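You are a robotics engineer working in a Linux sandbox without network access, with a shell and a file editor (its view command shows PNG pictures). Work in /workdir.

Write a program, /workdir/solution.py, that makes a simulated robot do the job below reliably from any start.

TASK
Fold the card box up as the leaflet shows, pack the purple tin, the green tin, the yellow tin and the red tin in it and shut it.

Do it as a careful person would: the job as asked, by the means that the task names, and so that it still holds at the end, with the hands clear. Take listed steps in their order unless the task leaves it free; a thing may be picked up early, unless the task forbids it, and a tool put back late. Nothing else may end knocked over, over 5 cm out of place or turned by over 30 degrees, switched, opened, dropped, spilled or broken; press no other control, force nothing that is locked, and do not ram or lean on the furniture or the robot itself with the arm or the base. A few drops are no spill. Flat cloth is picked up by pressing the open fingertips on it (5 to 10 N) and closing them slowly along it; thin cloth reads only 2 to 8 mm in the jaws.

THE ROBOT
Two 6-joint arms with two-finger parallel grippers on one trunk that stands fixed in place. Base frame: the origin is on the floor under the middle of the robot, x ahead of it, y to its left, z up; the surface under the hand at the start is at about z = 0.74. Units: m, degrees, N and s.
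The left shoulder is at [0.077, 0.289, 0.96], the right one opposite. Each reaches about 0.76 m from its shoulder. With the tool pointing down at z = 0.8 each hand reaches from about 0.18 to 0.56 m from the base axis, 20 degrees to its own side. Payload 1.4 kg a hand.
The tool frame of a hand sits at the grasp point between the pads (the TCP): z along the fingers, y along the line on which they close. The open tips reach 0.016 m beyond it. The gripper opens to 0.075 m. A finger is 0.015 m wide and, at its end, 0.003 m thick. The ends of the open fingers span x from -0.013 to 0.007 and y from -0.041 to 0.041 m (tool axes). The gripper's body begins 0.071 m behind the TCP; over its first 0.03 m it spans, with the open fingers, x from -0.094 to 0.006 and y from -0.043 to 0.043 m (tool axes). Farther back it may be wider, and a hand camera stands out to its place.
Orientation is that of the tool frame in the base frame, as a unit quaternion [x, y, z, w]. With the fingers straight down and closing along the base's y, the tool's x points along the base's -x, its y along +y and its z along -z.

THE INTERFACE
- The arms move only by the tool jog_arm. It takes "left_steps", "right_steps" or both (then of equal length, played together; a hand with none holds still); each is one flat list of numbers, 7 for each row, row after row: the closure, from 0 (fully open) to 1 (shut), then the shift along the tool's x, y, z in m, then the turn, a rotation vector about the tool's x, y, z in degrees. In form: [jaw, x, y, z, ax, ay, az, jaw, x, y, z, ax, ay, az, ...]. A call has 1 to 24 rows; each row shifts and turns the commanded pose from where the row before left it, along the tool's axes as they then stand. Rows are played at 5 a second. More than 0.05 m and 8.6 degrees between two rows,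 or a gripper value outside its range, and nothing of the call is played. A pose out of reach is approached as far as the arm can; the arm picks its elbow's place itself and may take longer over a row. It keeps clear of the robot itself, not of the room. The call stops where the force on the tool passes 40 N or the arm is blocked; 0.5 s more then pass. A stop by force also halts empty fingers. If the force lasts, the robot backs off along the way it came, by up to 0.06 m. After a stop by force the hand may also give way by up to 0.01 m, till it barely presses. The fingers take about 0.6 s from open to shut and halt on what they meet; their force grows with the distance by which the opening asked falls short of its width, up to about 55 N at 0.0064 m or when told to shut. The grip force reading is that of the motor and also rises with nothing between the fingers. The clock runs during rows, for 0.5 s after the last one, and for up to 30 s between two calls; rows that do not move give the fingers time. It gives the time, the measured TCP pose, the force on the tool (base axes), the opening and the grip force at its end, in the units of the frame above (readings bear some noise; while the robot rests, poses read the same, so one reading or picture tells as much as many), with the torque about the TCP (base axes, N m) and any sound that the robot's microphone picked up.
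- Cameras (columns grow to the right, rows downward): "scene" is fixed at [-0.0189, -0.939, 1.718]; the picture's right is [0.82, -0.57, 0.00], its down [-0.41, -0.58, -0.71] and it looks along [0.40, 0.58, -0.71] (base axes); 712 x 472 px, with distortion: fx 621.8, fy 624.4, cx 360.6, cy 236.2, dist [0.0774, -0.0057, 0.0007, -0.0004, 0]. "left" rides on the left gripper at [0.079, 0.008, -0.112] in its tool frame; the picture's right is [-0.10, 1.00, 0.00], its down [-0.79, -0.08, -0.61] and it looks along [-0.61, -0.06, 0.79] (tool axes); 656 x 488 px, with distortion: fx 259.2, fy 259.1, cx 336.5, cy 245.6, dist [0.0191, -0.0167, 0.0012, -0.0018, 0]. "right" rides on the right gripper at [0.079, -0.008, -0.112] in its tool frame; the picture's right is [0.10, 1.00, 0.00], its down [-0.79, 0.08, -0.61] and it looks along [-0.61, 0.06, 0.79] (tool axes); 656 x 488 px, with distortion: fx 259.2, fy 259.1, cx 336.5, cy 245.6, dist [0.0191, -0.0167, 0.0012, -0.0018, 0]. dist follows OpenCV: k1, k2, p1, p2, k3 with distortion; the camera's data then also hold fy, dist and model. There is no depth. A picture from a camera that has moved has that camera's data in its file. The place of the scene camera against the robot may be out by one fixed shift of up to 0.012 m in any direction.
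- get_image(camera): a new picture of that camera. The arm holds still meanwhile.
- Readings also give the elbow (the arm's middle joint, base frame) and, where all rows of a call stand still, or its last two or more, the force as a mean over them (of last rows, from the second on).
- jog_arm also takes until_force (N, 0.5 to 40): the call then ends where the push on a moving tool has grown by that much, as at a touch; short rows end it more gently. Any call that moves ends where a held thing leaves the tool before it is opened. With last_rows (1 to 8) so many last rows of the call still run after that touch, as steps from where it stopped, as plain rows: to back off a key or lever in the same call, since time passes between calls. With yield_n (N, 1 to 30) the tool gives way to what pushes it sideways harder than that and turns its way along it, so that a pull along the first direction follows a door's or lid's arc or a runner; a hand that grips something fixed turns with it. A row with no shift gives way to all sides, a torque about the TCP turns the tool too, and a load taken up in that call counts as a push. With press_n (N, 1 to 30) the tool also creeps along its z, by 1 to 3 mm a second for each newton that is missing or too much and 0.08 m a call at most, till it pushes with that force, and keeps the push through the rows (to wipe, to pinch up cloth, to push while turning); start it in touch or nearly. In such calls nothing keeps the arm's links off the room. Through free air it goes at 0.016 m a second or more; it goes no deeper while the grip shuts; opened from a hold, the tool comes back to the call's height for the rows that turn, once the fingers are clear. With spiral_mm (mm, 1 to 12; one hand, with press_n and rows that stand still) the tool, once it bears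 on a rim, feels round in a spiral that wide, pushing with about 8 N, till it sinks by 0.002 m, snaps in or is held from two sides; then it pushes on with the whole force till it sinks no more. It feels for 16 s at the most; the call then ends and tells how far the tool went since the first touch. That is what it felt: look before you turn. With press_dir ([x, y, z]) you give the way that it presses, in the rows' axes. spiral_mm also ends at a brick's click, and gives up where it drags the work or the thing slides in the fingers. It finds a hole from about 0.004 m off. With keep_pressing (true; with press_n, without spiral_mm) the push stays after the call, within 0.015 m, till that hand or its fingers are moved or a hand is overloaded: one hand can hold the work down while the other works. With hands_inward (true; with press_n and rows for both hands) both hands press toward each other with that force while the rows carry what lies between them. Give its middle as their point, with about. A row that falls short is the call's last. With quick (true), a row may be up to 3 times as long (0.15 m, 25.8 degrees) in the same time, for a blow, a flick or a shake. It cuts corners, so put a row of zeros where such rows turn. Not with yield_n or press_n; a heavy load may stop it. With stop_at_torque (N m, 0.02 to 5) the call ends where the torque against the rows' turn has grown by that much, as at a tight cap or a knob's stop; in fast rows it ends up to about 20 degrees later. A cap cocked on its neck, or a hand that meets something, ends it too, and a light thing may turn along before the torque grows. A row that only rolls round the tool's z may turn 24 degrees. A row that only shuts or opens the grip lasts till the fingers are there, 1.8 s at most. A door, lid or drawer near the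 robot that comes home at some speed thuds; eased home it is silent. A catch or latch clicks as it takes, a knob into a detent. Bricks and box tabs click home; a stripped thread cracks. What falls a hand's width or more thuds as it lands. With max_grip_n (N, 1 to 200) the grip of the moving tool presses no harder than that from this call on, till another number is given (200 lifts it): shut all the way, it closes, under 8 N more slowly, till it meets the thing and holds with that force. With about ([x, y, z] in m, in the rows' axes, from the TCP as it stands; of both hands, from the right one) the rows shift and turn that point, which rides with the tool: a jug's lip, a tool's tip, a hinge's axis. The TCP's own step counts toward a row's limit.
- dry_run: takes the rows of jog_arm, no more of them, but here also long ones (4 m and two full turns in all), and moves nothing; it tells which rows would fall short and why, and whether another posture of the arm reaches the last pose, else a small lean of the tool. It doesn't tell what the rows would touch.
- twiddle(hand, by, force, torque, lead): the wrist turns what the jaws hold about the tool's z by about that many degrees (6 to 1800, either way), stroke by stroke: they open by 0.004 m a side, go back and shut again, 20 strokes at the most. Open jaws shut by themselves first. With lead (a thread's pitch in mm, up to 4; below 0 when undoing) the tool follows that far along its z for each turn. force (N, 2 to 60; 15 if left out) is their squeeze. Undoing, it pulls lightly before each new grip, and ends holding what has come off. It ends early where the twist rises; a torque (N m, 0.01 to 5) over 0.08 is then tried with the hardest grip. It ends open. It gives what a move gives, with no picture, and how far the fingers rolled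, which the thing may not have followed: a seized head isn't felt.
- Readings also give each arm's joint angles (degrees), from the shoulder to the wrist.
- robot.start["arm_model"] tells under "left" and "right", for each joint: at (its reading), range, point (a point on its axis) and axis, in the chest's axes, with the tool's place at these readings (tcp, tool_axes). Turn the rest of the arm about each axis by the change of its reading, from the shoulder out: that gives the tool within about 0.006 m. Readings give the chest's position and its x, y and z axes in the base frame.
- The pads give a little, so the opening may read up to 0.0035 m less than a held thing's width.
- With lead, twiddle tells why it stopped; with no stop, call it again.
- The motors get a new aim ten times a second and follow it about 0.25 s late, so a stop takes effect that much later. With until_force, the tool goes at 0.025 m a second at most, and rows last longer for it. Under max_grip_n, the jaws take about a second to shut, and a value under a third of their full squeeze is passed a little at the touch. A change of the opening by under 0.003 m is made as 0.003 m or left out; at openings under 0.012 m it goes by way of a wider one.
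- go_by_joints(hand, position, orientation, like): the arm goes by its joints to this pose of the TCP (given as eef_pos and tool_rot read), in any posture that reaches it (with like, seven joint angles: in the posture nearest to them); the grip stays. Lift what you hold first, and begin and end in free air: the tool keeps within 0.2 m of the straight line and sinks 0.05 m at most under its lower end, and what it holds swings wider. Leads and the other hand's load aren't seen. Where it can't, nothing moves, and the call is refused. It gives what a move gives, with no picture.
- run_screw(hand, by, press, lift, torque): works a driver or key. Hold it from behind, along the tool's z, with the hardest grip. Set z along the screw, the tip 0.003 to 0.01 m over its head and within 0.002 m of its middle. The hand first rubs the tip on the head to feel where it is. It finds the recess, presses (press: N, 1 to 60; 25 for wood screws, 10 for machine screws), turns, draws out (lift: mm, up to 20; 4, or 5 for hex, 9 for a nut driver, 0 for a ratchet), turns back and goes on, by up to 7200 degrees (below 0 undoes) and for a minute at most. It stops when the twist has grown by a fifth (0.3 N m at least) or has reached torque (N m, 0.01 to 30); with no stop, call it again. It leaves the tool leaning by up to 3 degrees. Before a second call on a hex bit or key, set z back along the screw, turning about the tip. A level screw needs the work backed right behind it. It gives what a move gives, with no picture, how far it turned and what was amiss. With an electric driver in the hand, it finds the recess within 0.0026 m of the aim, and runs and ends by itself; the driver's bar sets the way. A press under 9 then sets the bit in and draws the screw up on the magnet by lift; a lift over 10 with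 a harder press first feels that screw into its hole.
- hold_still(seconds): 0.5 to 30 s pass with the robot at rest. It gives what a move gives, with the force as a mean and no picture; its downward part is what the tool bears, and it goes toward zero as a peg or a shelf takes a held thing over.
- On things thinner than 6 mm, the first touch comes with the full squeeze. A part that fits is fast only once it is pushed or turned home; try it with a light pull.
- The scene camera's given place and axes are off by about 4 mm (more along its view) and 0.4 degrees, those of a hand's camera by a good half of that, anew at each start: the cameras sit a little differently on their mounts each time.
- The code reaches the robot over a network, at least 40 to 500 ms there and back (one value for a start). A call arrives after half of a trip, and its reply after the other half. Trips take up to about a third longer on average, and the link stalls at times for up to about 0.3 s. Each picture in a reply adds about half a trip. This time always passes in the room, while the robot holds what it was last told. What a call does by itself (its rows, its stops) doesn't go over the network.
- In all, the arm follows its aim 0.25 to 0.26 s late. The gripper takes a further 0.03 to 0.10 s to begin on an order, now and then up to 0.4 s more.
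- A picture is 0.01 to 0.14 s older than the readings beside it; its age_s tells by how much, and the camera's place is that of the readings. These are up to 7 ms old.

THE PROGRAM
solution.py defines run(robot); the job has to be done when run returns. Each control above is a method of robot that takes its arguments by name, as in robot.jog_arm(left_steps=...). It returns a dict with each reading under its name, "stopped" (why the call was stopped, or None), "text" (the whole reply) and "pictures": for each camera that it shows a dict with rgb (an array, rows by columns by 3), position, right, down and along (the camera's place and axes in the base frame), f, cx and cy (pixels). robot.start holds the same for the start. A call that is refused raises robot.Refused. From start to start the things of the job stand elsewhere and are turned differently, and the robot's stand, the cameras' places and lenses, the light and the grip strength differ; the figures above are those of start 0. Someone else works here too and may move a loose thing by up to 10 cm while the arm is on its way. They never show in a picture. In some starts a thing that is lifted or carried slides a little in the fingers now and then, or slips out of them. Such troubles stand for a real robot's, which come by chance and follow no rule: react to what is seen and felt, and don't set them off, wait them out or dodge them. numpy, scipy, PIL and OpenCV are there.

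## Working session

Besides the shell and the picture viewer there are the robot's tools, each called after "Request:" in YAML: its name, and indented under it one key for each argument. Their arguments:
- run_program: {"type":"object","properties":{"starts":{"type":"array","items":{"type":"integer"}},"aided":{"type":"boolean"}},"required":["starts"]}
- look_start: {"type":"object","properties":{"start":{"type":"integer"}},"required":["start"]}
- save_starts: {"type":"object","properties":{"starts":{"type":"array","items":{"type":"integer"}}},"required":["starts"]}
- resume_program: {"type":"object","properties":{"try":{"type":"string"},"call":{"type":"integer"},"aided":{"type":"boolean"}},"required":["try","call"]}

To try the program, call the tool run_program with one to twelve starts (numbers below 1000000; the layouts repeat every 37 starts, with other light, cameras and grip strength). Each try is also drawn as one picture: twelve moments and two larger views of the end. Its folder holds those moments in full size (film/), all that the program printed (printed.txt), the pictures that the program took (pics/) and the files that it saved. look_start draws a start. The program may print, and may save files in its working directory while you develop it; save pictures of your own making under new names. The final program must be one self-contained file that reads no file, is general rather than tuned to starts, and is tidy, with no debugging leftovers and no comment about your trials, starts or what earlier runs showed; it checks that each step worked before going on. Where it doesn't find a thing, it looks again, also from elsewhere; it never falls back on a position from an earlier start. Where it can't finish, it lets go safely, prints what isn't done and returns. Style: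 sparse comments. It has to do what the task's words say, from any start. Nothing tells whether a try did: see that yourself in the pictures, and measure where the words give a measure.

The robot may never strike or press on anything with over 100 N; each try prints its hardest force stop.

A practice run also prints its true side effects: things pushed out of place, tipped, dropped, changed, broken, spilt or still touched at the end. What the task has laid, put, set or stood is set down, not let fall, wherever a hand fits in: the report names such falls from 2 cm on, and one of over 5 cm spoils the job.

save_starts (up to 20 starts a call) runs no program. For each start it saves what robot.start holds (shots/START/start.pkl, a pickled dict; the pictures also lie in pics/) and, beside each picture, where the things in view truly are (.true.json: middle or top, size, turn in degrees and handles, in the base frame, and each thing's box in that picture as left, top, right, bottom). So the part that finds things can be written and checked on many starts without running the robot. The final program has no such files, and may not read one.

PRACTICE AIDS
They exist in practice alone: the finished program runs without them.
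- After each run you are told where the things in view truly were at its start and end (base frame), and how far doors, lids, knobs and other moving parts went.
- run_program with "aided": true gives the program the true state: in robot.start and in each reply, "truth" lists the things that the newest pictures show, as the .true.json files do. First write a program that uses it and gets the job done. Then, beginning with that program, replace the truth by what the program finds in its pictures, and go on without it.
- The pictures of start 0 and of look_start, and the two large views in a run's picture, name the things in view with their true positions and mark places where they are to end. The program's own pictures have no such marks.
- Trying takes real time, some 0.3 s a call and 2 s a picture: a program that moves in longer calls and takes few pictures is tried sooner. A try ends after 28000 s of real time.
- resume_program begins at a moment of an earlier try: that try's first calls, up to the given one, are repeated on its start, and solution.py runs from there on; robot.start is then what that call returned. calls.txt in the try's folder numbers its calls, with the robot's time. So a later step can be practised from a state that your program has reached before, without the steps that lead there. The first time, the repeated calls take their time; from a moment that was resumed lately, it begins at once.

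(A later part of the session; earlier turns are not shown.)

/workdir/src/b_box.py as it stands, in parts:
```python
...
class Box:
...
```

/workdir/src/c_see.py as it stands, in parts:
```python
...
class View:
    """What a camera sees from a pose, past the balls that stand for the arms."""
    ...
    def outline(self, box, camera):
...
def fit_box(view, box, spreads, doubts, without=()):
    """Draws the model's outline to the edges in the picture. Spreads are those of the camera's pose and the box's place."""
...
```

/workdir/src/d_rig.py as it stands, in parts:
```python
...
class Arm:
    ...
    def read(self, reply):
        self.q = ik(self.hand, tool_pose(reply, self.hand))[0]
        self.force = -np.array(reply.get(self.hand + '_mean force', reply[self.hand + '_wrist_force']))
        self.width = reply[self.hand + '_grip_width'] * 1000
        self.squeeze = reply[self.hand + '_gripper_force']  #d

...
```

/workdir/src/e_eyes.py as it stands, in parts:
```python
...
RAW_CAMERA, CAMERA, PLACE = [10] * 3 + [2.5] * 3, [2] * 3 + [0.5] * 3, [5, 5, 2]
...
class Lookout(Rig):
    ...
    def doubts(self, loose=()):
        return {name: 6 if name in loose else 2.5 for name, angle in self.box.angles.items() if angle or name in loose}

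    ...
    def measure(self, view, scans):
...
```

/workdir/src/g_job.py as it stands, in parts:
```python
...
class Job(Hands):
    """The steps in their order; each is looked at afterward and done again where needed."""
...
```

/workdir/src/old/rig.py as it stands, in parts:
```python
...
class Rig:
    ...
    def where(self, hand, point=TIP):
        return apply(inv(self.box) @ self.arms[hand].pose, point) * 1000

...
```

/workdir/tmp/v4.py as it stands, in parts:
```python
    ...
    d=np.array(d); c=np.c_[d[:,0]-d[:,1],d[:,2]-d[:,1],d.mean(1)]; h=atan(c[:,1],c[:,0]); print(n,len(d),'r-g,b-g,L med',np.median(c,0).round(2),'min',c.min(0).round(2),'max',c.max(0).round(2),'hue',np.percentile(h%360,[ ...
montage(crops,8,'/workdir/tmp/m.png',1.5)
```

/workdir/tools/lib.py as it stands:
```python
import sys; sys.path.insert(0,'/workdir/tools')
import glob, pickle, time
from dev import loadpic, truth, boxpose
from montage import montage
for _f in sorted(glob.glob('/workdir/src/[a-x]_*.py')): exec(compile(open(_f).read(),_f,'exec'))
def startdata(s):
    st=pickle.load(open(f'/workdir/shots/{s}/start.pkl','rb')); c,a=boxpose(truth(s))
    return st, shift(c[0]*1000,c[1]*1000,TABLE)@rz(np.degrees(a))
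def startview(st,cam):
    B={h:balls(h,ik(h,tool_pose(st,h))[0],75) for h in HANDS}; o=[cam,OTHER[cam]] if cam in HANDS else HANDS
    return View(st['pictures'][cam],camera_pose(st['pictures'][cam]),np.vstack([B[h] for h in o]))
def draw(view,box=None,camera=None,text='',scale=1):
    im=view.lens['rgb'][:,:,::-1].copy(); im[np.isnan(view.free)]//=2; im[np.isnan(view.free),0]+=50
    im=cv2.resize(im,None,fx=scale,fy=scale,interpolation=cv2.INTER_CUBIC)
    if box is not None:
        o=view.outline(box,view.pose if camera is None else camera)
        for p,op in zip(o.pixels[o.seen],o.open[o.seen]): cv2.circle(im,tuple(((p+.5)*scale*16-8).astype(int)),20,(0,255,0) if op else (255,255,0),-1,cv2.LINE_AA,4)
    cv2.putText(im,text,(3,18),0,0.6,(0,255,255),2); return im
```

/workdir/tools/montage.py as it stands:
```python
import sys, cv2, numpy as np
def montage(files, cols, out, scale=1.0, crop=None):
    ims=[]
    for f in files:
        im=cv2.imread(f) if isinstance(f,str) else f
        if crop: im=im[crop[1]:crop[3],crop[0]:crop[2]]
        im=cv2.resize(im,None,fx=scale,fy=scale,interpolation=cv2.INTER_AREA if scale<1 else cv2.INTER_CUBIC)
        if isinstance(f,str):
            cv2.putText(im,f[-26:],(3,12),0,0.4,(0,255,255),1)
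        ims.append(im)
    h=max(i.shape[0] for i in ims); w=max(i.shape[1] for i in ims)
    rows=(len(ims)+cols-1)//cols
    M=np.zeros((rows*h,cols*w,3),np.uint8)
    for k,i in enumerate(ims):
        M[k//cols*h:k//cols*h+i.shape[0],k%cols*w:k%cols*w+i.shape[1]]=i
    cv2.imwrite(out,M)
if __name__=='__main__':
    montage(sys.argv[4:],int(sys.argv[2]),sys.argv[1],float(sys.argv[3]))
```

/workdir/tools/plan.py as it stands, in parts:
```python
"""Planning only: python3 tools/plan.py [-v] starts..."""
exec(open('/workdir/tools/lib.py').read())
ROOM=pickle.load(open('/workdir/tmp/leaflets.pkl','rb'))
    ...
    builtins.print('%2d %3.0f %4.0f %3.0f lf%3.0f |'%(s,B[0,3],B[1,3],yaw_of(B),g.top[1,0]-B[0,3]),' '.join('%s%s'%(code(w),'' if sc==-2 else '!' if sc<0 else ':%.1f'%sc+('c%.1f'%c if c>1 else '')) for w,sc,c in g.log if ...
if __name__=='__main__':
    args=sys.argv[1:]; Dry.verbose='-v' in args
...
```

Request:
run_program:
  starts: [14,31]
  aided: true

```text
start 14: the program ran to its end; ended at 724 s after 338 calls; force stops 0; side effects: none; picture: runs/069_start14/film.png
truly, at the start (base frame, m): card box middle [0.42, -0.063, 0.741], turned 176.0 degrees; purple tin middle [0.335, 0.222, 0.75], turned -83.0 degrees; card box inside top [0.42, -0.065, 0.743], turned 176.0 degrees; green tin middle [0.441, 0.176, 0.75], turned -104.0 degrees; yellow tin middle [0.526, 0.184, 0.75], turned -70.0 degrees; red tin middle [0.612, 0.214, 0.75], turned 82.0 degrees; card box right side middle [0.308, -0.056, 0.741], turned to 0.0 degrees (shut 90.0, open 0.0); card box right back ear middle [0.301, -0.168, 0.741], turned to 0.0 degrees (shut 90.0, open 0.0); card box right front ear middle [0.315, 0.056, 0.741], turned to -0.0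 degrees (shut 90.0, open 0.0); card box inner wall middle [0.431, 0.106, 0.741], turned to -0.0 degrees (shut 90.0, open 0.0); card box back wall middle [0.413, -0.175, 0.741], turned to -0.0 degrees (shut 90.0, open 0.0); card box right lid wing middle [0.304, -0.279, 0.741], turned to 0.0 degrees (shut 90.0, open 0.0); card box front wall middle [0.427, 0.049, 0.741], turned to -0.0 degrees (shut 90.0, open 0.0); card box wall top middle [0.429, 0.078, 0.741], turned to -0.0 degrees (shut 90.0, open 0.0); card box lid middle [0.406, -0.282, 0.741], turned to 0.0 degrees (shut 90.0, open 0.0); card box left side middle [0.532, -0.07, 0.741], turned to 0.0 degrees (shut 90.0, open 0.0)
truly, at the end (base frame, m): card box middle [0.417, -0.06, 0.742], turned 177.0 degrees; purple tin middle [0.335, 0.222, 0.75], turned -83.0 degrees; card box inside top [0.417, -0.062, 0.743], turned 177.0 degrees; green tin middle [0.441, 0.176, 0.75], turned -104.0 degrees; yellow tin middle [0.526, 0.184, 0.75], turned -70.0 degrees; red tin middle [0.612, 0.214, 0.75], turned 82.0 degrees; card box right front ear middle [0.358, 0.031, 0.772], turned to 80.9 degrees (shut 90.0, open 0.0); card box wall top middle [0.424, 0.081, 0.742], turned to 0.7 degrees (shut 90.0, open 0.0); card box front wall middle [0.423, 0.052, 0.742], turned to -0.0 degrees (shut 90.0, open 0.0); card box inner wall middle [0.425, 0.11, 0.742], turned to -0.6 degrees (shut 90.0, open 0.0); card box left front ear middle [0.486, 0.025, 0.773], turned to 80.8 degrees (shut 90.0, open 0.0); card box right side middle [0.326, -0.056, 0.767], turned to 78.5 degrees (shut 90.0, open 0.0); card box left side middle [0.51, -0.064, 0.766], turned to 76.7 degrees (shut 90.0, open 0.0); card box right lid wing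 middle [0.305, -0.277, 0.742], turned to 0.0 degrees (shut 90.0, open 0.0); card box right back ear middle [0.32, -0.167, 0.766], turned to -0.9 degrees (shut 90.0, open 0.0); card box back wall middle [0.412, -0.172, 0.741], turned to 0.0 degrees (shut 90.0, open 0.0)
truly, parts that move: card box right side turns from 90 (shut) to 0 (open) degrees: 0 at the start, 0 to 137.7 on the way, 78.5 at the end; card box right back ear turns from 90 (shut) to 0 (open) degrees: 0 at the start, -6.4 to 0 on the way, -0.9 at the end; card box right front ear turns from 90 (shut) to 0 (open) degrees: -0 at the start, -6.4 to 149.2 on the way, 80.9 at the end; card box inner wall turns from 90 (shut) to 0 (open) degrees: -0 at the start, -0.6 to 12.6 on the way, -0.6 at the end; card box back wall turns from 90 (shut) to 0 (open) degrees: -0 at the start, -0 to 0.3 on the way, 0 at the end; card box right lid wing turns from 90 (shut) to 0 (open) degrees: 0 at the start, 0 to 0 on the way, 0 at the end; card box front wall turns from 90 (shut) to 0 (open) degrees: -0 at the start, -0.1 to -0 on the way, -0 at the end; card box wall top turns from 90 (shut) to 0 (open) degrees: -0 at the start, -0 to 12 on the way, 0.7 at the end
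OP right right hand out of reach, approached as far as the arm can: row 4 (row 4: the arm would meet the other arm; short by 0.01 m and 0.0 degrees)
  inspect #242 left 114/138 26/28 fix [-1.7 -2.5  1.5] d(-3 -4 0.2) front=1/-0 top=1/1 inner=0/-0 ffe=93/81
  checkpoint 242 cpu 75
== fold the front wall
  arrange -0.45 -> -0.49 None
  plan start the top 0.29 cost 0.79 left
  v -47 facing -1 cant -12 most 17
  look #244 left 47/65 fix [-3.3 -4.4 -0.1] d(-0 -0 0.3) ffe=92/81
  land left -8 F -1.0 -> -6.2 [-1.3 -0.6 -2. ]
  u -10.0 [66. 66. 66. 66. 64.] d(-0 1 0.3) inner=13 top=12 ffe=82
  inspect #262 left 139/168 33/40 fix [ 0.7 -0.   0.7] d(-1 1 0.0) front=-0/-0 top=1/1 inner=1/-0 ffe=91/81
  checkpoint 262 cpu 78
== fold the front wall
  arrange -0.43 -> -0.48 None
  plan start the top 0.13 cost 0.58 left
  v 0 facing -1 cant -25 most 27
  look #264 left 73/94 fix [-1.2  0.2 -0.3] d(0 1 0.3) ffe=91/81
  land left -2.5 F -1.0 -> -8.4 [-2.   0.3 -2.1]
  u -9.3 [72. 59. 35.] d(0 2 0.3) ffe=81
  inspect #278 left 130/168 29/31 fix [1.7 4.9 0.2] d(-1 -3 0.5) front=-0/-0 top=1/0 inner=-0/-0 ffe=91/81
  checkpoint 278 cpu 81
== fold the front wall
  arrange -0.32 -> -0.35 None
  plan start the top 0.23 cost 0.59 left
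  v -47 facing -1 cant 0 most 17
  look #280 left 47/61 fix [-1.9 -3.4  0.3] d(1 -1 0.5) ffe=91/81
  land left -5 F -1.2 -> -5.5 [-0.4  0.3 -1.4]
  u -9.1 [68. 65. 65. 64. 64.] d(1 1 0.6) inner=12 top=11 ffe=81
  inspect #297 left 97/129 38/42 fix [-1.1 -0.5  1.2] d(0 2 -0.2) front=-0/-0 top=-1/1 inner=1/-0 ffe=92/81
  checkpoint 297 cpu 85
== fold the front wall
  arrange -0.28 -> -0.33 None
  plan start the top 0.26 cost 0.59 left
  v -47 facing -1 cant 0 most 17
  look #299 left 46/60 fix [ 0.9  1.2 -0. ] d(1 0 0.4) ffe=92/81
  land left -5 F -0.9 -> -6.1 [-0.1  0.2 -0.9]
  u -9.1 [69. 65. 65. 64. 64.] d(1 1 0.4) inner=11 top=11 ffe=81
  inspect #316 left 173/219 31/32 fix [0.2 0.7 0.7] d(0 1 0.3) front=-1/-0 top=1/1 inner=0/-0 ffe=92/81
  checkpoint 316 cpu 89
== fold the front wall
  arrange -0.29 -> -0.33 None
  plan start the top 0.25 cost 0.59 left
  v -47 facing -1 cant 0 most 17
  look #318 left 48/61 fix [ 0.5  2.4 -0.2] d(-0 -1 0.2) ffe=92/81
  land left -2.5 F -0.7 -> -5.9 [-3.1  1.3 -1.7]
  u -8.3 [70. 64. 64. 64. 63.] d(-0 1 0.2) inner=11 top=10 fs=77 ffe=81
  inspect #334 left 174/218 31/33 fix [-0.4  0.   1.1] d(0 1 0.2) front=-1/-0 top=1/1 inner=0/-1 ffe=92/81
  checkpoint 334 cpu 92
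NOT DONE fold the front wall it did not work out

start 31: the program crashed; ended at 114 s after 47 calls; force stops 0; side effects: none; picture: runs/069_start31/film.png
truly, at the start (base frame, m): card box middle [0.394, -0.138, 0.741], turned 168.0 degrees; purple tin middle [0.28, 0.181, 0.75], turned 63.0 degrees; card box inside top [0.394, -0.14, 0.743], turned 168.0 degrees; green tin middle [0.373, 0.153, 0.75], turned -109.0 degrees; yellow tin middle [0.284, 0.063, 0.75], turned 9.0 degrees; red tin middle [0.506, 0.162, 0.75], turned -29.0 degrees; card box right side middle [0.285, -0.115, 0.741], turned to 0.0 degrees (shut 90.0, open 0.0); card box right back ear middle [0.261, -0.224, 0.741], turned to 0.0 degrees (shut 90.0, open 0.0); card box right front ear middle [0.309, -0.005, 0.741], turned to -0.0 degrees (shut 90.0, open 0.0); card box back wall middle [0.371, -0.248, 0.741], turned to -0.0 degrees (shut 90.0, open 0.0); card box front wall middle [0.418, -0.028, 0.741], turned to -0.0 degrees (shut 90.0, open 0.0); card box wall top middle [0.424, 0.0, 0.741], turned to -0.0 degrees (shut 90.0, open 0.0); card box inner wall middle [0.43, 0.028, 0.741], turned to -0.0 degrees (shut 90.0, open 0.0); card box left side middle [0.504, -0.162, 0.741], turned to 0.0 degrees (shut 90.0, open 0.0); card box right lid wing middle [0.248, -0.335, 0.741], turned to 0.0 degrees (shut 90.0, open 0.0); card box left back ear middle [0.48, -0.271, 0.741], turned to 0.0 degrees (shut 90.0, open 0.0)
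truly, at the end (base frame, m): card box middle [0.394, -0.138, 0.741], turned 168.0 degrees; purple tin middle [0.28, 0.181, 0.75], turned 63.0 degrees; card box inside top [0.394, -0.14, 0.743], turned 168.0 degrees; green tin middle [0.373, 0.153, 0.75], turned -109.0 degrees; yellow tin middle [0.284, 0.063, 0.75], turned 9.0 degrees; red tin middle [0.506, 0.162, 0.75], turned -29.0 degrees; card box left back ear middle [0.48, -0.271, 0.741], turned to 0.0 degrees (shut 90.0, open 0.0); card box left lid wing middle [0.447, -0.377, 0.741], turned to 0.0 degrees (shut 90.0, open 0.0); card box back wall middle [0.371, -0.248, 0.741], turned to -0.0 degrees (shut 90.0, open 0.0); card box inner wall middle [0.43, 0.028, 0.741], turned to -0.0 degrees (shut 90.0, open 0.0); card box lid middle [0.348, -0.353, 0.741], turned to 0.0 degrees (shut 90.0, open 0.0); card box wall top middle [0.424, 0.0, 0.741], turned to -0.0 degrees (shut 90.0, open 0.0); card box front wall middle [0.418, -0.028, 0.741], turned to -0.0 degrees (shut 90.0, open 0.0); card box left side middle [0.504, -0.162, 0.741], turned to 0.0 degrees (shut 90.0, open 0.0); card box right front ear middle [0.309, -0.005, 0.741], turned to -0.0 degrees (shut 90.0, open 0.0); card box lid flap middle [0.327, -0.453, 0.741], turned to 0.0 degrees (shut 90.0, open 0.0)
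truly, parts that move: card box right side turns from 90 (shut) to 0 (open) degrees: 0 at the start, 0 to 0 on the way, 0 at the end; card box right back ear turns from 90 (shut) to 0 (open) degrees: 0 at the start, 0 to 0 on the way, 0 at the end; card box right front ear turns from 90 (shut) to 0 (open) degrees: -0 at the start, -0 to -0 on the way, -0 at the end; card box back wall turns from 90 (shut) to 0 (open) degrees: -0 at the start, -0 to -0 on the way, -0 at the end; card box front wall turns from 90 (shut) to 0 (open) degrees: -0 at the start, -0 to -0 on the way, -0 at the end; card box wall top turns from 90 (shut) to 0 (open) degrees: -0 at the start, -0 to -0 on the way, -0 at the end; card box inner wall turns from 90 (shut) to 0 (open) degrees: -0 at the start, -0 to -0 on the way, -0 at the end; card box left side turns from 90 (shut) to 0 (open) degrees: 0 at the start, 0 to 0 on the way, 0 at the end
  cal right 154 162 [  3.8 -22.9 -12.5  -3.5  -0.1  -0.5] rms 0.19
  cal left 131 138 [ 5.7 -8.1 -9.8  1.6 -1.1  2.8] rms 0.12
  cal right 106 114 [  4.    5.8 -11.7   0.7   0.1  -0.2] rms 0.15
  cal right 81 91 [-4.2  2.2  1.8  0.1  0.5  1.2] rms 0.42
  cal right 120 125 [-0.2 -4.  -0.2  0.1  0.  -0.5] rms 0.55
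  cal right 75 86 [-1.1  0.2  0.8  0.3  0.1  0.3] rms 0.54
  cal right 108 114 [-1.2 -1.9 -2.6 -0.5  0.   0.1] rms 0.61
  cal right 91 89 [ 0.  -0.5  0.   0.1  0.2 -0.3] rms 0.61
  cal right 111 119 [ 1.  -1.9 -1.  -0.2 -0.   0.3] rms 0.64
  cal left 83 84 [-0.5 -2.1  5.6  0.4  0.3  0.4] rms 0.66
  cal left 97 102 [ 1.3 -0.7  0.8 -0.6 -0.2  0. ] rms 0.64
  cal left 97 100 [-1.4  1.2 -1.2  0.2  0.2  0.2] rms 0.62
  cal left 125 132 [-1.8  2.2  3.5  0.5 -0.1  0.3] rms 0.63
  cal left 96 99 [-2.5  2.7 -0.1  0.1  0.3 -0.1] rms 0.63
  cal left 96 106 [-0.9 -3.   0.1 -0.5  0.1  0.2] rms 0.63
  cal left 140 177 [-3.   0.2  2.5  0.3  0.3  0.1] rms 0.64
  seek leaflet [ 601. -125.] 4.57
  seek table's end [451. 232.] 0.39
  seek table's end [ 451. -509.] -0.66
  seek table's end [ 451. -512.] -0.55
  seek table's end [ 451. -512.] -0.44
  seek table's end [ 451. -512.] -0.42
  seek table's end [ 451. -512.] -0.34
Traceback (most recent call last):
  File "solution.py", line 1749, in run
    g = begin(robot); carry_on(g)
  File "solution.py", line 1718, in begin
    g.find_blank(); g.survey()
                    ~~~~~~~~^^
  File "solution.py", line 915, in survey
    left, right = (self.seek("table's end", views, edge_shape([-150, 0, 0], [150, 0, 0], [0, s, 0]), middle @ shift(-150, 370 * s), (0, 200, 0))[1, 3] for s in (1, -1))
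    ^^^^^^^^^^^
  File "solution.py", line 915, in <genexpr>
    left, right = (self.seek("table's end", views, edge_shape([-150, 0, 0], [150, 0, 0], [0, s, 0]), middle @ shift(-150, 370 * s), (0, 200, 0))[1, 3] for s in (1, -1))
                   ~~~~~~~~~^^^^^^^^^^^^^^^^^^^^^^^^^^^^^^^^^^^^^^^^^^^^^^^^^^^^^^^^^^^^^^^^^^^^^^^^^^^^^^^^^^^^^^^^^^^^^^^^^^^^^^^^^^^^^^^^^^^^
  File "solution.py", line 968, in seek
    raise Trouble('found no ' + what)
<run_path>.Trouble: found no table's end
```

```bash
cd /workdir; sed -n '17,200p' runs/069_start14/printed.txt | cut -c1-170 | head -75; cat tmp/plan_all.txt
```

```text
  seek leaflet [ 633. -102.] 3.66
  seek table's end [483. 265.] 0.39
  seek table's end [ 483. -479.] -0.10
  seek table's end [ 483. -482.] 0.04
  seek table's end [ 483. -482.] 0.34
  seek table's end [ 483. -482.] 0.55
  seek purple tin [331. 216.] 1.61
  seek green tin [439. 166.] 0.36
  seek yellow tin [520. 169.] 1.13
  seek red tin [604. 197.] 1.17
gauge [-7.9 -7.1  0.   0.   0.  -0.9] {'purple': [0.0, -1.0], 'green': [2.0, -3.0], 'yellow': [-1.0, -7.0], 'red': [-4.0, -7.0]}
box [412. -70.] -5 top [[259.0, -482.0], [633.0, 265.0]]
  checkpoint 40 cpu 25
== fold the far side
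  plan start the far side 1.30 cost 0.20 right
  v 0 facing 1 cant 12 most 32
  look #43 right 58/58 fix [5.2 3.1 2.3] d(-5 -2 -0.3) 
  land right -5 F -0.3 -> -5.2 [ 1.5  0.7 -0.6]
  u -16.7 [65. 65. 64. 64. 63. 62. 62. 60.] d(-4 -2 -0.4) fs=44
  inspect #63 right 67/68 41/42 fix [-1.  -1.7  0.9] d(-1 -1 0.2) fs=19/19
  checkpoint 63 cpu 34
== fold the far side
  plan fold the far side 1.27 cost 0.59 work 1.27 hold 1.50 gap 1.33
  v [-50.] facing [-1] lean [-15] cant [20] wide [1]
  look #65 right 79/81 fix [-0.3  0.3  1.6] d(-2 0 0.0) 
  land left -5 F -1.0 -> -5.0 [-0.3 -1.3  0.3]
  hold left [-31.  -9.   3.] tilt 0 [ -0.   3. -27.]
   lag right 0 [ 5. -0.  6.] [-8.  1.  2.]
   lag right 8 [-9. -0. -2.] [-8.  2. -1.]
  over d(-3 -0 0.1) fs=139 fbe=-10 ffe=-10
  inspect #91 left 134/158 50/63 fix [-3.9  0.8  0.6] d(1 -1 0.2) fs=87/78
  checkpoint 91 cpu 42
== fold the near side
  plan start the near side 1.50 cost 0.00 right
  v 0 facing -1 cant 0 most 32
  route right lack 0.74 [ 0.7  -0.04]
  look #94 right 48/49 fix [ 1.3 -4.4  1.9] d(-0 3 0.1) fs=85/78
  land right -5 F -0.9 -> -9.8 [-1.2  1.2 -2. ]
  u -16.9 [65. 64. 64. 64. 63. 62. 61. 60.] d(-2 4 0.1) ns=44 fs=78
  inspect #114 right 150/160 41/44 fix [-3.6  4.  -0.2] d(1 0 -0.1) ns=19/19 fs=83/78
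  checkpoint 114 cpu 45
== fold the near side
  plan fold the near side 1.01 cost 0.93 work 1.50 hold 1.01 gap 1.03
  v [50.] facing [-1] lean [-15] cant [-10] wide [1]
  look #116 right 70/74 fix [-0.6  2.1  0.4] d(2 -1 -0.3) fs=82/78
  land left -5 F -0.9 -> -5.0 [-2.  -0.8 -1.3]
  hold left [-14.  56.   3.] tilt 45 [ -5.  -0. -26.]
   lag right 6 [ 8. -1.  1.] [ 6. -1. -1.]
   lag right 10 [7. 1. 2.] [ 7.  3. -2.]
  over d(2 -1 0.5) ns=137 nbe=-5 nfe=-5 fs=78
  inspect #142 right 153/164 68/76 fix [ 2.4 -1.   0.3] d(-1 -1 0.2) ns=77/77
  checkpoint 142 cpu 53
== fold the near side
  plan fold the near side 1.18 cost 0.97 work 1.50 hold 1.47 gap 1.18
  v [50.] facing [-1] lean [-15] cant [-10] wide [1]
  look #144 right 81/82 fix [-1.8 -0.6  1.1] d(1 0 0.2) 
  land left -2.5 F -1.2 -> -5.1 [ 0.6  1.2 -2. ]
  hold left [34. 59.  0.] tilt 35 [ -1.   0. -24.]
   lag right 0 [-13.  -4.  -3.] [ 4.  2. -0.]
   lag right 2 [-7. -4. -1.] [ 3.  0. -4.]
  over d(1 0 0.2) ns=138 nbe=-6 nfe=-6
  inspect #165 right 158/164 73/76 fix [2.4 1.  0.3] d(-1 -0 0.1) ns=80/80
  checkpoint 165 cpu 59
== fold the near front ear
  plan fold the near front ear 1.22 cost 0.07 work 1.22 hold 1.50 gap 3.05
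  tilt [42] swing [0] cant [0]
  look #167 left 105/124 fix [-1.3  0.5 -0.9] d(0 -0 0.4) 
  land right -5 F -0.8 -> -7.0 [ 0.7 -0.4 -1.1]
  hold right [  32. -113.    2.] tilt 0 [ -1.  -2. -19.]
  over d(0 -0 0.4) nfe=149
  inspect #192 left 163/183 14/23 fix [ 0.5 -2.3  0.1] d(-0 2 0.4) nfe=81/81
  checkpoint 192 cpu 65
== fold the far front ear
  plan fold the far front ear 1.32 cost 0.07 work 1.32 hold 1.50 gap 5.27
  tilt [42] swing [0] cant [0]
 0 478 -191  -8 lf211 | ->400,-188,-5 ->400,-212,5 ->400,-68,-5 ->440,-80,5 ->400,-68,-5 ->400,28,-5 YT:0.3 RT!
 2 325  -47  11 lf216 | ->400,4,-5 ->400,-32,-10 ->380,28,0 PT:0.3 GT:0.3
 5 301 -160  -5 lf230 | ->390,-92,0 ->370,-92,-5 ->370,-128,-10 ->380,16,-5 PT:0.1 RT:0.1
 6 404 -185 -19 lf181 | ->390,-200,-10 ->400,-212,0 ->400,-92,-10 YT:0.2 ->400,28,-5
 8 342  -68 -23 lf187 | ->390,-32,-10 ->370,-92,-5 ->400,28,-5 PT:0.1
 9 436 -162  -1 lf143 | ->400,-116,-5 ->400,-8,-5 YT:0.2
10 465 -159  18 lf233 | ->410,-92,-10 pT:0.3 ->400,-140,5 ->440,4,5 ->400,16,-5 GT:0.2
15 500  -54  -1 lf140 | ->450,-44,-10 ->430,-32,-20 ->460,-80,-5 ->410,-116,-15 ->400,-8,5 GT:0.3 RT:0.2
18 310 -141 -30 lf229 | ->360,-116,5 ->370,-152,0 ->360,-8,0 GT:0.2
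```

```bash
cd /workdir; sed -n '92,112p' runs/069_start14/printed.txt | cut -c1-190; ls src/old/v1 src/old/v2; grep -n "def pry" -A12 src/old/v2/*.py | cut -c1-200 | head -30; grep -n "pry(" src/old/v2/*.py | cut -c1-200; grep -h -B1 -A4 "pry\|start the" runs/041*/printed.txt runs/046*/printed.txt runs/052*/printed.txt | cut -c1-200 | head -30
```

```text
  look #195 left 130/149 fix [3.1 0.7 0.6] d(-2 -0 1.0) 
  land right -2.5 F -1.2 -> -5.6 [-0.  -0.  -1.8]
  hold right [ -30. -115.    2.] tilt 0 [ -1.  -1. -19.]
  over d(-2 -0 1.0) fs=80 ffe=150
  inspect #220 right 72/83 16/23 fix [-0.1  1.9  0.4] d(-2 -2 0.7) ffe=94/81
  checkpoint 220 cpu 72
== fold the front wall
  arrange -0.35 -> -0.38 None
  plan start the top 0.37 cost 0.79 left
  v -47 facing -1 cant -12 most 17
  look #222 left 48/63 fix [-1.6 -1.  -0.9] d(-1 -1 0.6) ffe=94/81
  land left -5 F -1.2 -> -5.6 [ 2.1 -0.4  0.1]
STOP left left hand out of reach, approached as far as the arm can: row 2 (row 2: the arm would meet the other arm; short by 0.004 m and 1.0 degrees)
fold the front wall: the left arm was stopped
STOP left left hand out of reach, approached as far as the arm can: row 5 (row 5: the arm would meet the other arm; short by 0.009 m and 0.0 degrees)
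STOP right right hand out of reach, approached as far as the arm can: row 4 (row 4: the arm would meet the other arm; short by 0.01 m and 0.0 degrees)
  inspect #242 left 114/138 26/28 fix [-1.7 -2.5  1.5] d(-3 -4 0.2) front=1/-0 top=1/1 inner=0/-0 ffe=93/81
  checkpoint 242 cpu 75
== fold the front wall
  arrange -0.45 -> -0.49 None
  plan start the top 0.29 cost 0.79 left
src/old/v1:
a_kin.py
b_box.py
c_see.py
d_rig.py
e_acts.py
f_lid.py
x_exp.py

src/old/v2:
a_kin.py
b_box.py
c_see.py
d_rig.py
e_acts.py
f_lid.py
x_exp.py
src/old/v2/e_acts.py:64:    def pry(self, hand, G, length, touch, vs):
src/old/v2/e_acts.py-65-        """Starts a flat flap off the table: one fingertip presses behind the crease, the other pad turns the edge up."""
src/old/v2/e_acts.py-66-        arm = self.arms[hand]
src/old/v2/e_acts.py-67-        v, facing, cant, most = grid(vs, [-1, 1], [-25, -12, 0, 12, 25], [17, 22, 27, 32])
src/old/v2/e_acts.py-68-        lean = np.linspace(0, 1, 3) * (most + 3) - 3
src/old/v2/e_acts.py-69-        R = G @ shift(length - 69, v, CARD) @ ry(-lean) @ rx(cant) @ rz(90 * facing) @ DOWN
src/old/v2/e_acts.py-70-        heel = toe(R[:, :1]) + facing[..., None] * [0, 40, 0]
src/old/v2/e_acts.py-71-        i = self.choose(hand, placed(R, heel), GAPE, abs(cant) / 60 + (32 - most) / 30 + abs(v) / 500, 'start a fold', touch=touch,
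src/old/v2/e_acts.py-72-                        force=along(G, -np.array([0, 5, 5]), 0, -28), point=heel)
src/old/v2/e_acts.py-73-        v, facing, cant, most, corner = v[i, 0], facing[i, 0], cant[i, 0], most[i, 0], heel[i, 0] * [1, 0, 1]
src/old/v2/e_acts.py-74-        print('  v', v, 'facing', facing, 'cant', cant, 'most', most)
src/old/v2/e_acts.py-75-
src/old/v2/e_acts.py-76-        def inner(width):
src/old/v2/e_acts.py:64:    def pry(self, hand, G, length, touch, vs):
src/old/v2/e_acts.py:122:            self.pry(hand, self.box.crease(name) @ shift(z=-CARD / 2), length, touch, [-30, 0, 30])
src/old/v2/e_acts.py:213:        self.pry(hand, self.box.crease('top') @ shift(z=-CARD / 2), 60, ('front', 'top', 'inner'), [-47, -15, 0, 15, 47])
src/old/v2/f_lid.py:122:            self.pry(hand, self.box.crease(name) @ shift(z=-CARD / 2), length, touch, [-20, 0, 20])
```

```bash
cd /workdir; cat > tools/see.py <<'EOF'
"""Replays saved looks. load(path) -> (job-like, view, data)."""
exec(open('/workdir/tools/lib.py').read())
def load(path):
    d=pickle.load(open(path,'rb')); v=View.__new__(View); v.lens=dict(d['lens'],rgb=cv2.imdecode(d['jpg'],1)); v.pose=d['pose']; v.top=d['top']
    h,w=v.lens['rgb'].shape[:2]; v.free=np.where(np.unpackbits(d['free'])[:h*w].reshape(h,w),1,np.nan).astype(np.float32)
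    g=Job.__new__(Job); g.box=Box(*d['box']); g.top=d['top']; return g,v,d
def show(v,fit,text='',scale=1,box=None):
    im=v.lens['rgb'][:,:,::-1].copy(); im=(255*(im/np.percentile(im,99.5)).clip(0,1)**0.8).astype(np.uint8); im[np.isnan(v.free),0]//=2
    im=cv2.resize(im,None,fx=scale,fy=scale,interpolation=cv2.INTER_CUBIC)
    if fit is not None:
        o=v.outline(box or fit.box,fit.camera)
        for p,m in zip(o.pixels[o.seen],fit.matched[o.seen]): cv2.circle(im,tuple(((p+.5)*scale*16-8).astype(int)),20,(0,255,0) if m else (0,0,255),-1,cv2.LINE_AA,4)
    cv2.putText(im,text,(3,18),0,0.6,(0,255,255),2); return im
def redo(g,v,d):
    return g.measure(v,d['scans']) if d['kind']=='inspect' else fit_box(v,g.box,CAMERA+PLACE,g.doubts())
if __name__=='__main__':
    ims=[]
    for a in sys.argv[2:]:
        g,v,d=load(glob.glob('/workdir/runs/%s/see_%04d.pkl'%(sys.argv[1],int(a)))[0]); ims.append(show(v,redo(g,v,d) if d['kind']!='tin' else None,a))
    ims+=[ims[0]*0]*(len(ims)%2); cv2.imwrite('/workdir/tmp/m.png',np.vstack([np.hstack(ims[i:i+2]) for i in range(0,len(ims),2)]))
EOF
ls runs/069_start14/see* | xargs -n1 basename | tr '\n' ' '; OMP_NUM_THREADS=1 python3 tools/see.py 069_start14 91 192 262 264
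```

```text
see_0043.pkl see_0063.pkl see_0065.pkl see_0091.pkl see_0094.pkl see_0114.pkl see_0116.pkl see_0142.pkl see_0144.pkl see_0165.pkl see_0167.pkl see_0192.pkl see_0195.pkl see_0220.pkl see_0222.pkl see_0242.pkl see_0244.pkl see_0262.pkl see_0264.pkl see_0278.pkl see_0280.pkl see_0297.pkl see_0299.pkl see_0316.pkl see_0318.pkl see_0334.pkl 
```

View /workdir/tmp/m.png

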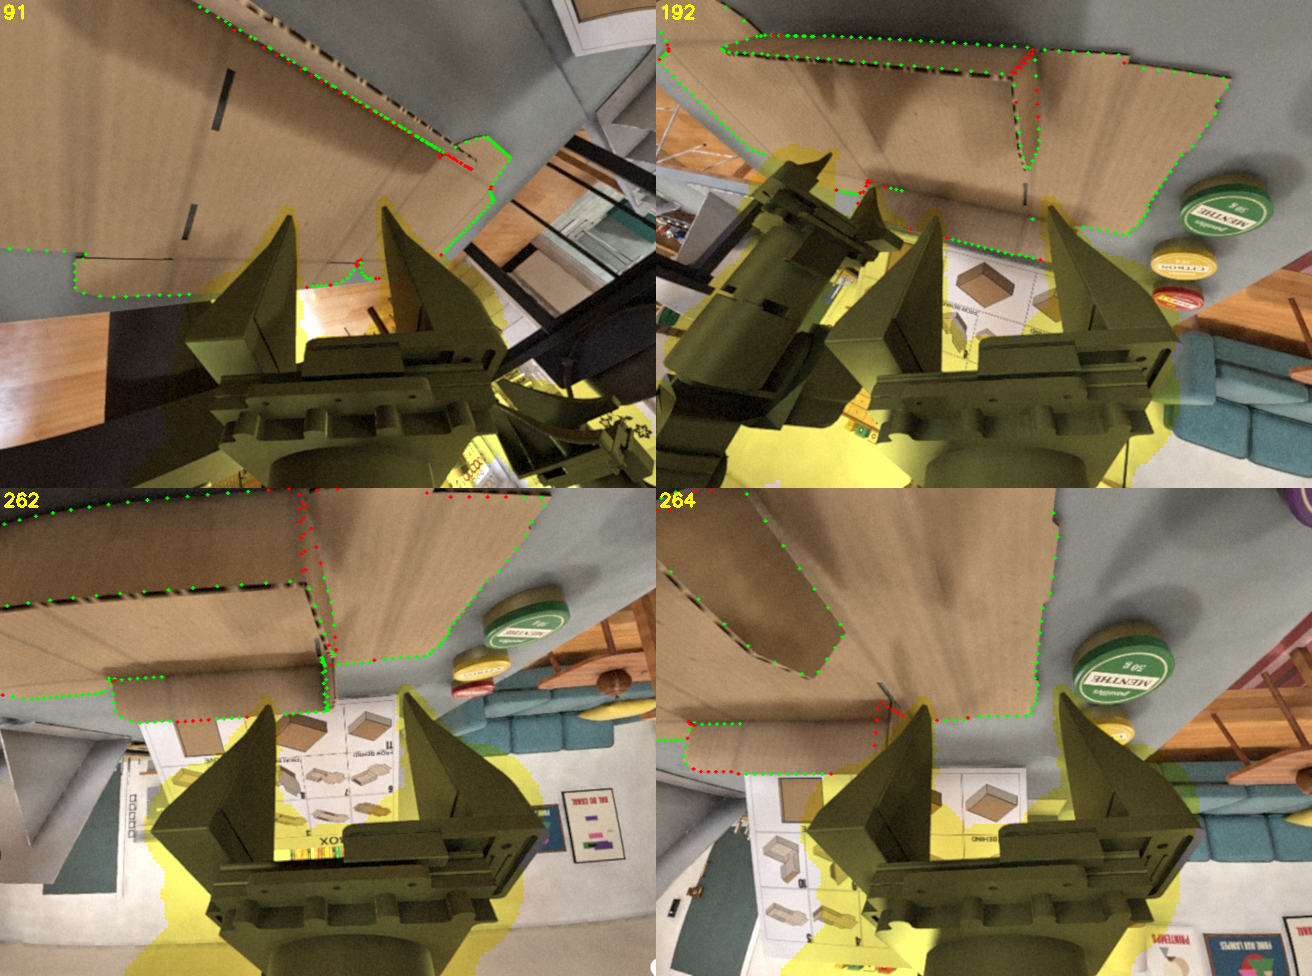

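```bash
cd /workdir; cat > tmp/t.py <<'EOF'
exec(open('/workdir/tools/see.py').read().split("if __name__")[0])
ims=[]
for n in (142,165,220,242,278,316):
    g,v,d=load('runs/069_start14/see_%04d.pkl'%n); ims.append(show(v,None,str(n))[:300])
cv2.imwrite('/workdir/tmp/m.png',np.vstack([np.hstack(ims[i:i+2]) for i in range(0,len(ims),2)]))
EOF
OMP_NUM_THREADS=1 python3 tmp/t.py; sed -n '205,216p' src/old/v2/e_acts.py; grep -h "top=" runs/04[0-9]*/printed.txt runs/05[0-2]*/printed.txt | cut -c1-200 | head -8; grep -h "most" runs/04[0-9]*/printed.txt runs/05[0-2]*/printed.txt | head
```

```text
        self.picture(hand); print('  over', (H[:3, :3].T @ (self.arms[hand].pose - steps[-1].pose)[:3, 3]).round(), 'w %.0f' % self.arms[hand].width, state(self))
        back = [step._replace(force=np.zeros(3)) for step in steps[:half - 1:-1]]
        self.play(hand, back + [Step(shift(z=z) @ back[-1].pose) for z in (0, 20, 45)])
        self.box.angles[name] = 88
        self.let_go(OTHER[hand])
        self.picture(hand); print('  done', state(self))

    def start_front(self, hand='left'):
        self.pry(hand, self.box.crease('top') @ shift(z=-CARD / 2), 60, ('front', 'top', 'inner'), [-47, -15, 0, 15, 47])
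        self.box.angles.update(top=6, inner=6)

    def follow(self, hand, steps, chunk=2, watch=None):
   32 w 53.3 f 9 [ 3.1 16.6  7.5] [ -8.   1. -33.] b 34.5 box d(4 1 0.0) t0 ns=83 nfe=-6 top=12 inner=28 fs=79 ffe=-1
   4 w0 f46 [103.  17.] [103.  17.] [-0.1  0.1] box d(0 0 0.0) t0 ns=82 nfe=81 front=3 top=2 nbe=-6 inner=11 fs=78 ffe=82 fbe=-1 
   8 w0 f46 [88. 46.] [90. 45.] [-0.4  0.3] box d(0 -1 -0.1) t0 ns=82 nfe=81 front=11 top=10 nbe=-6 inner=23 fs=78 ffe=82 fbe=-1 
   12 w30 f0 [50. 81.] [51. 80.] [-0.9  0.8] box d(0 -1 -0.6) t0 ns=82 nfe=81 front=38 top=15 nbe=-6 inner=28 fs=78 ffe=82 fbe=-1 
   16 w50 f0 [ 8. 91.] [ 9. 91.] [-0.7  0.6] box d(0 -1 -0.6) t0 ns=80 nfe=85 front=71 top=10 nbe=-6 inner=21 fs=78 ffe=84 fbe=-1 
   20 w56 f0 [-16.  85.] [-17.  87.] [-0.3  0.1] box d(0 -1 -0.6) t0 ns=80 nfe=90 front=90 top=10 nbe=-6 inner=20 fs=77 ffe=91 fbe=-1 
   24 w54 f2 [-32.  67.] [-35.  72.] [ 0.4 -1.3] box d(0 -1 -0.7) t0 ns=80 nfe=104 front=93 top=33 nbe=-6 inner=31 fs=77 ffe=101 fbe=-1 
   28 w44 f1 [-37.  45.] [-37.  61.] [ 0.5 -4.7] box d(0 -1 -0.7) t0 ns=80 nfe=103 front=92 top=26 nbe=-6 inner=64 fs=80 ffe=101 fbe=-1 
  v 15 facing -1 cant 0 most 32
Traceback (most recent call last):
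Traceback (most recent call last):
Traceback (most recent call last):
Traceback (most recent call last):
Traceback (most recent call last):
```

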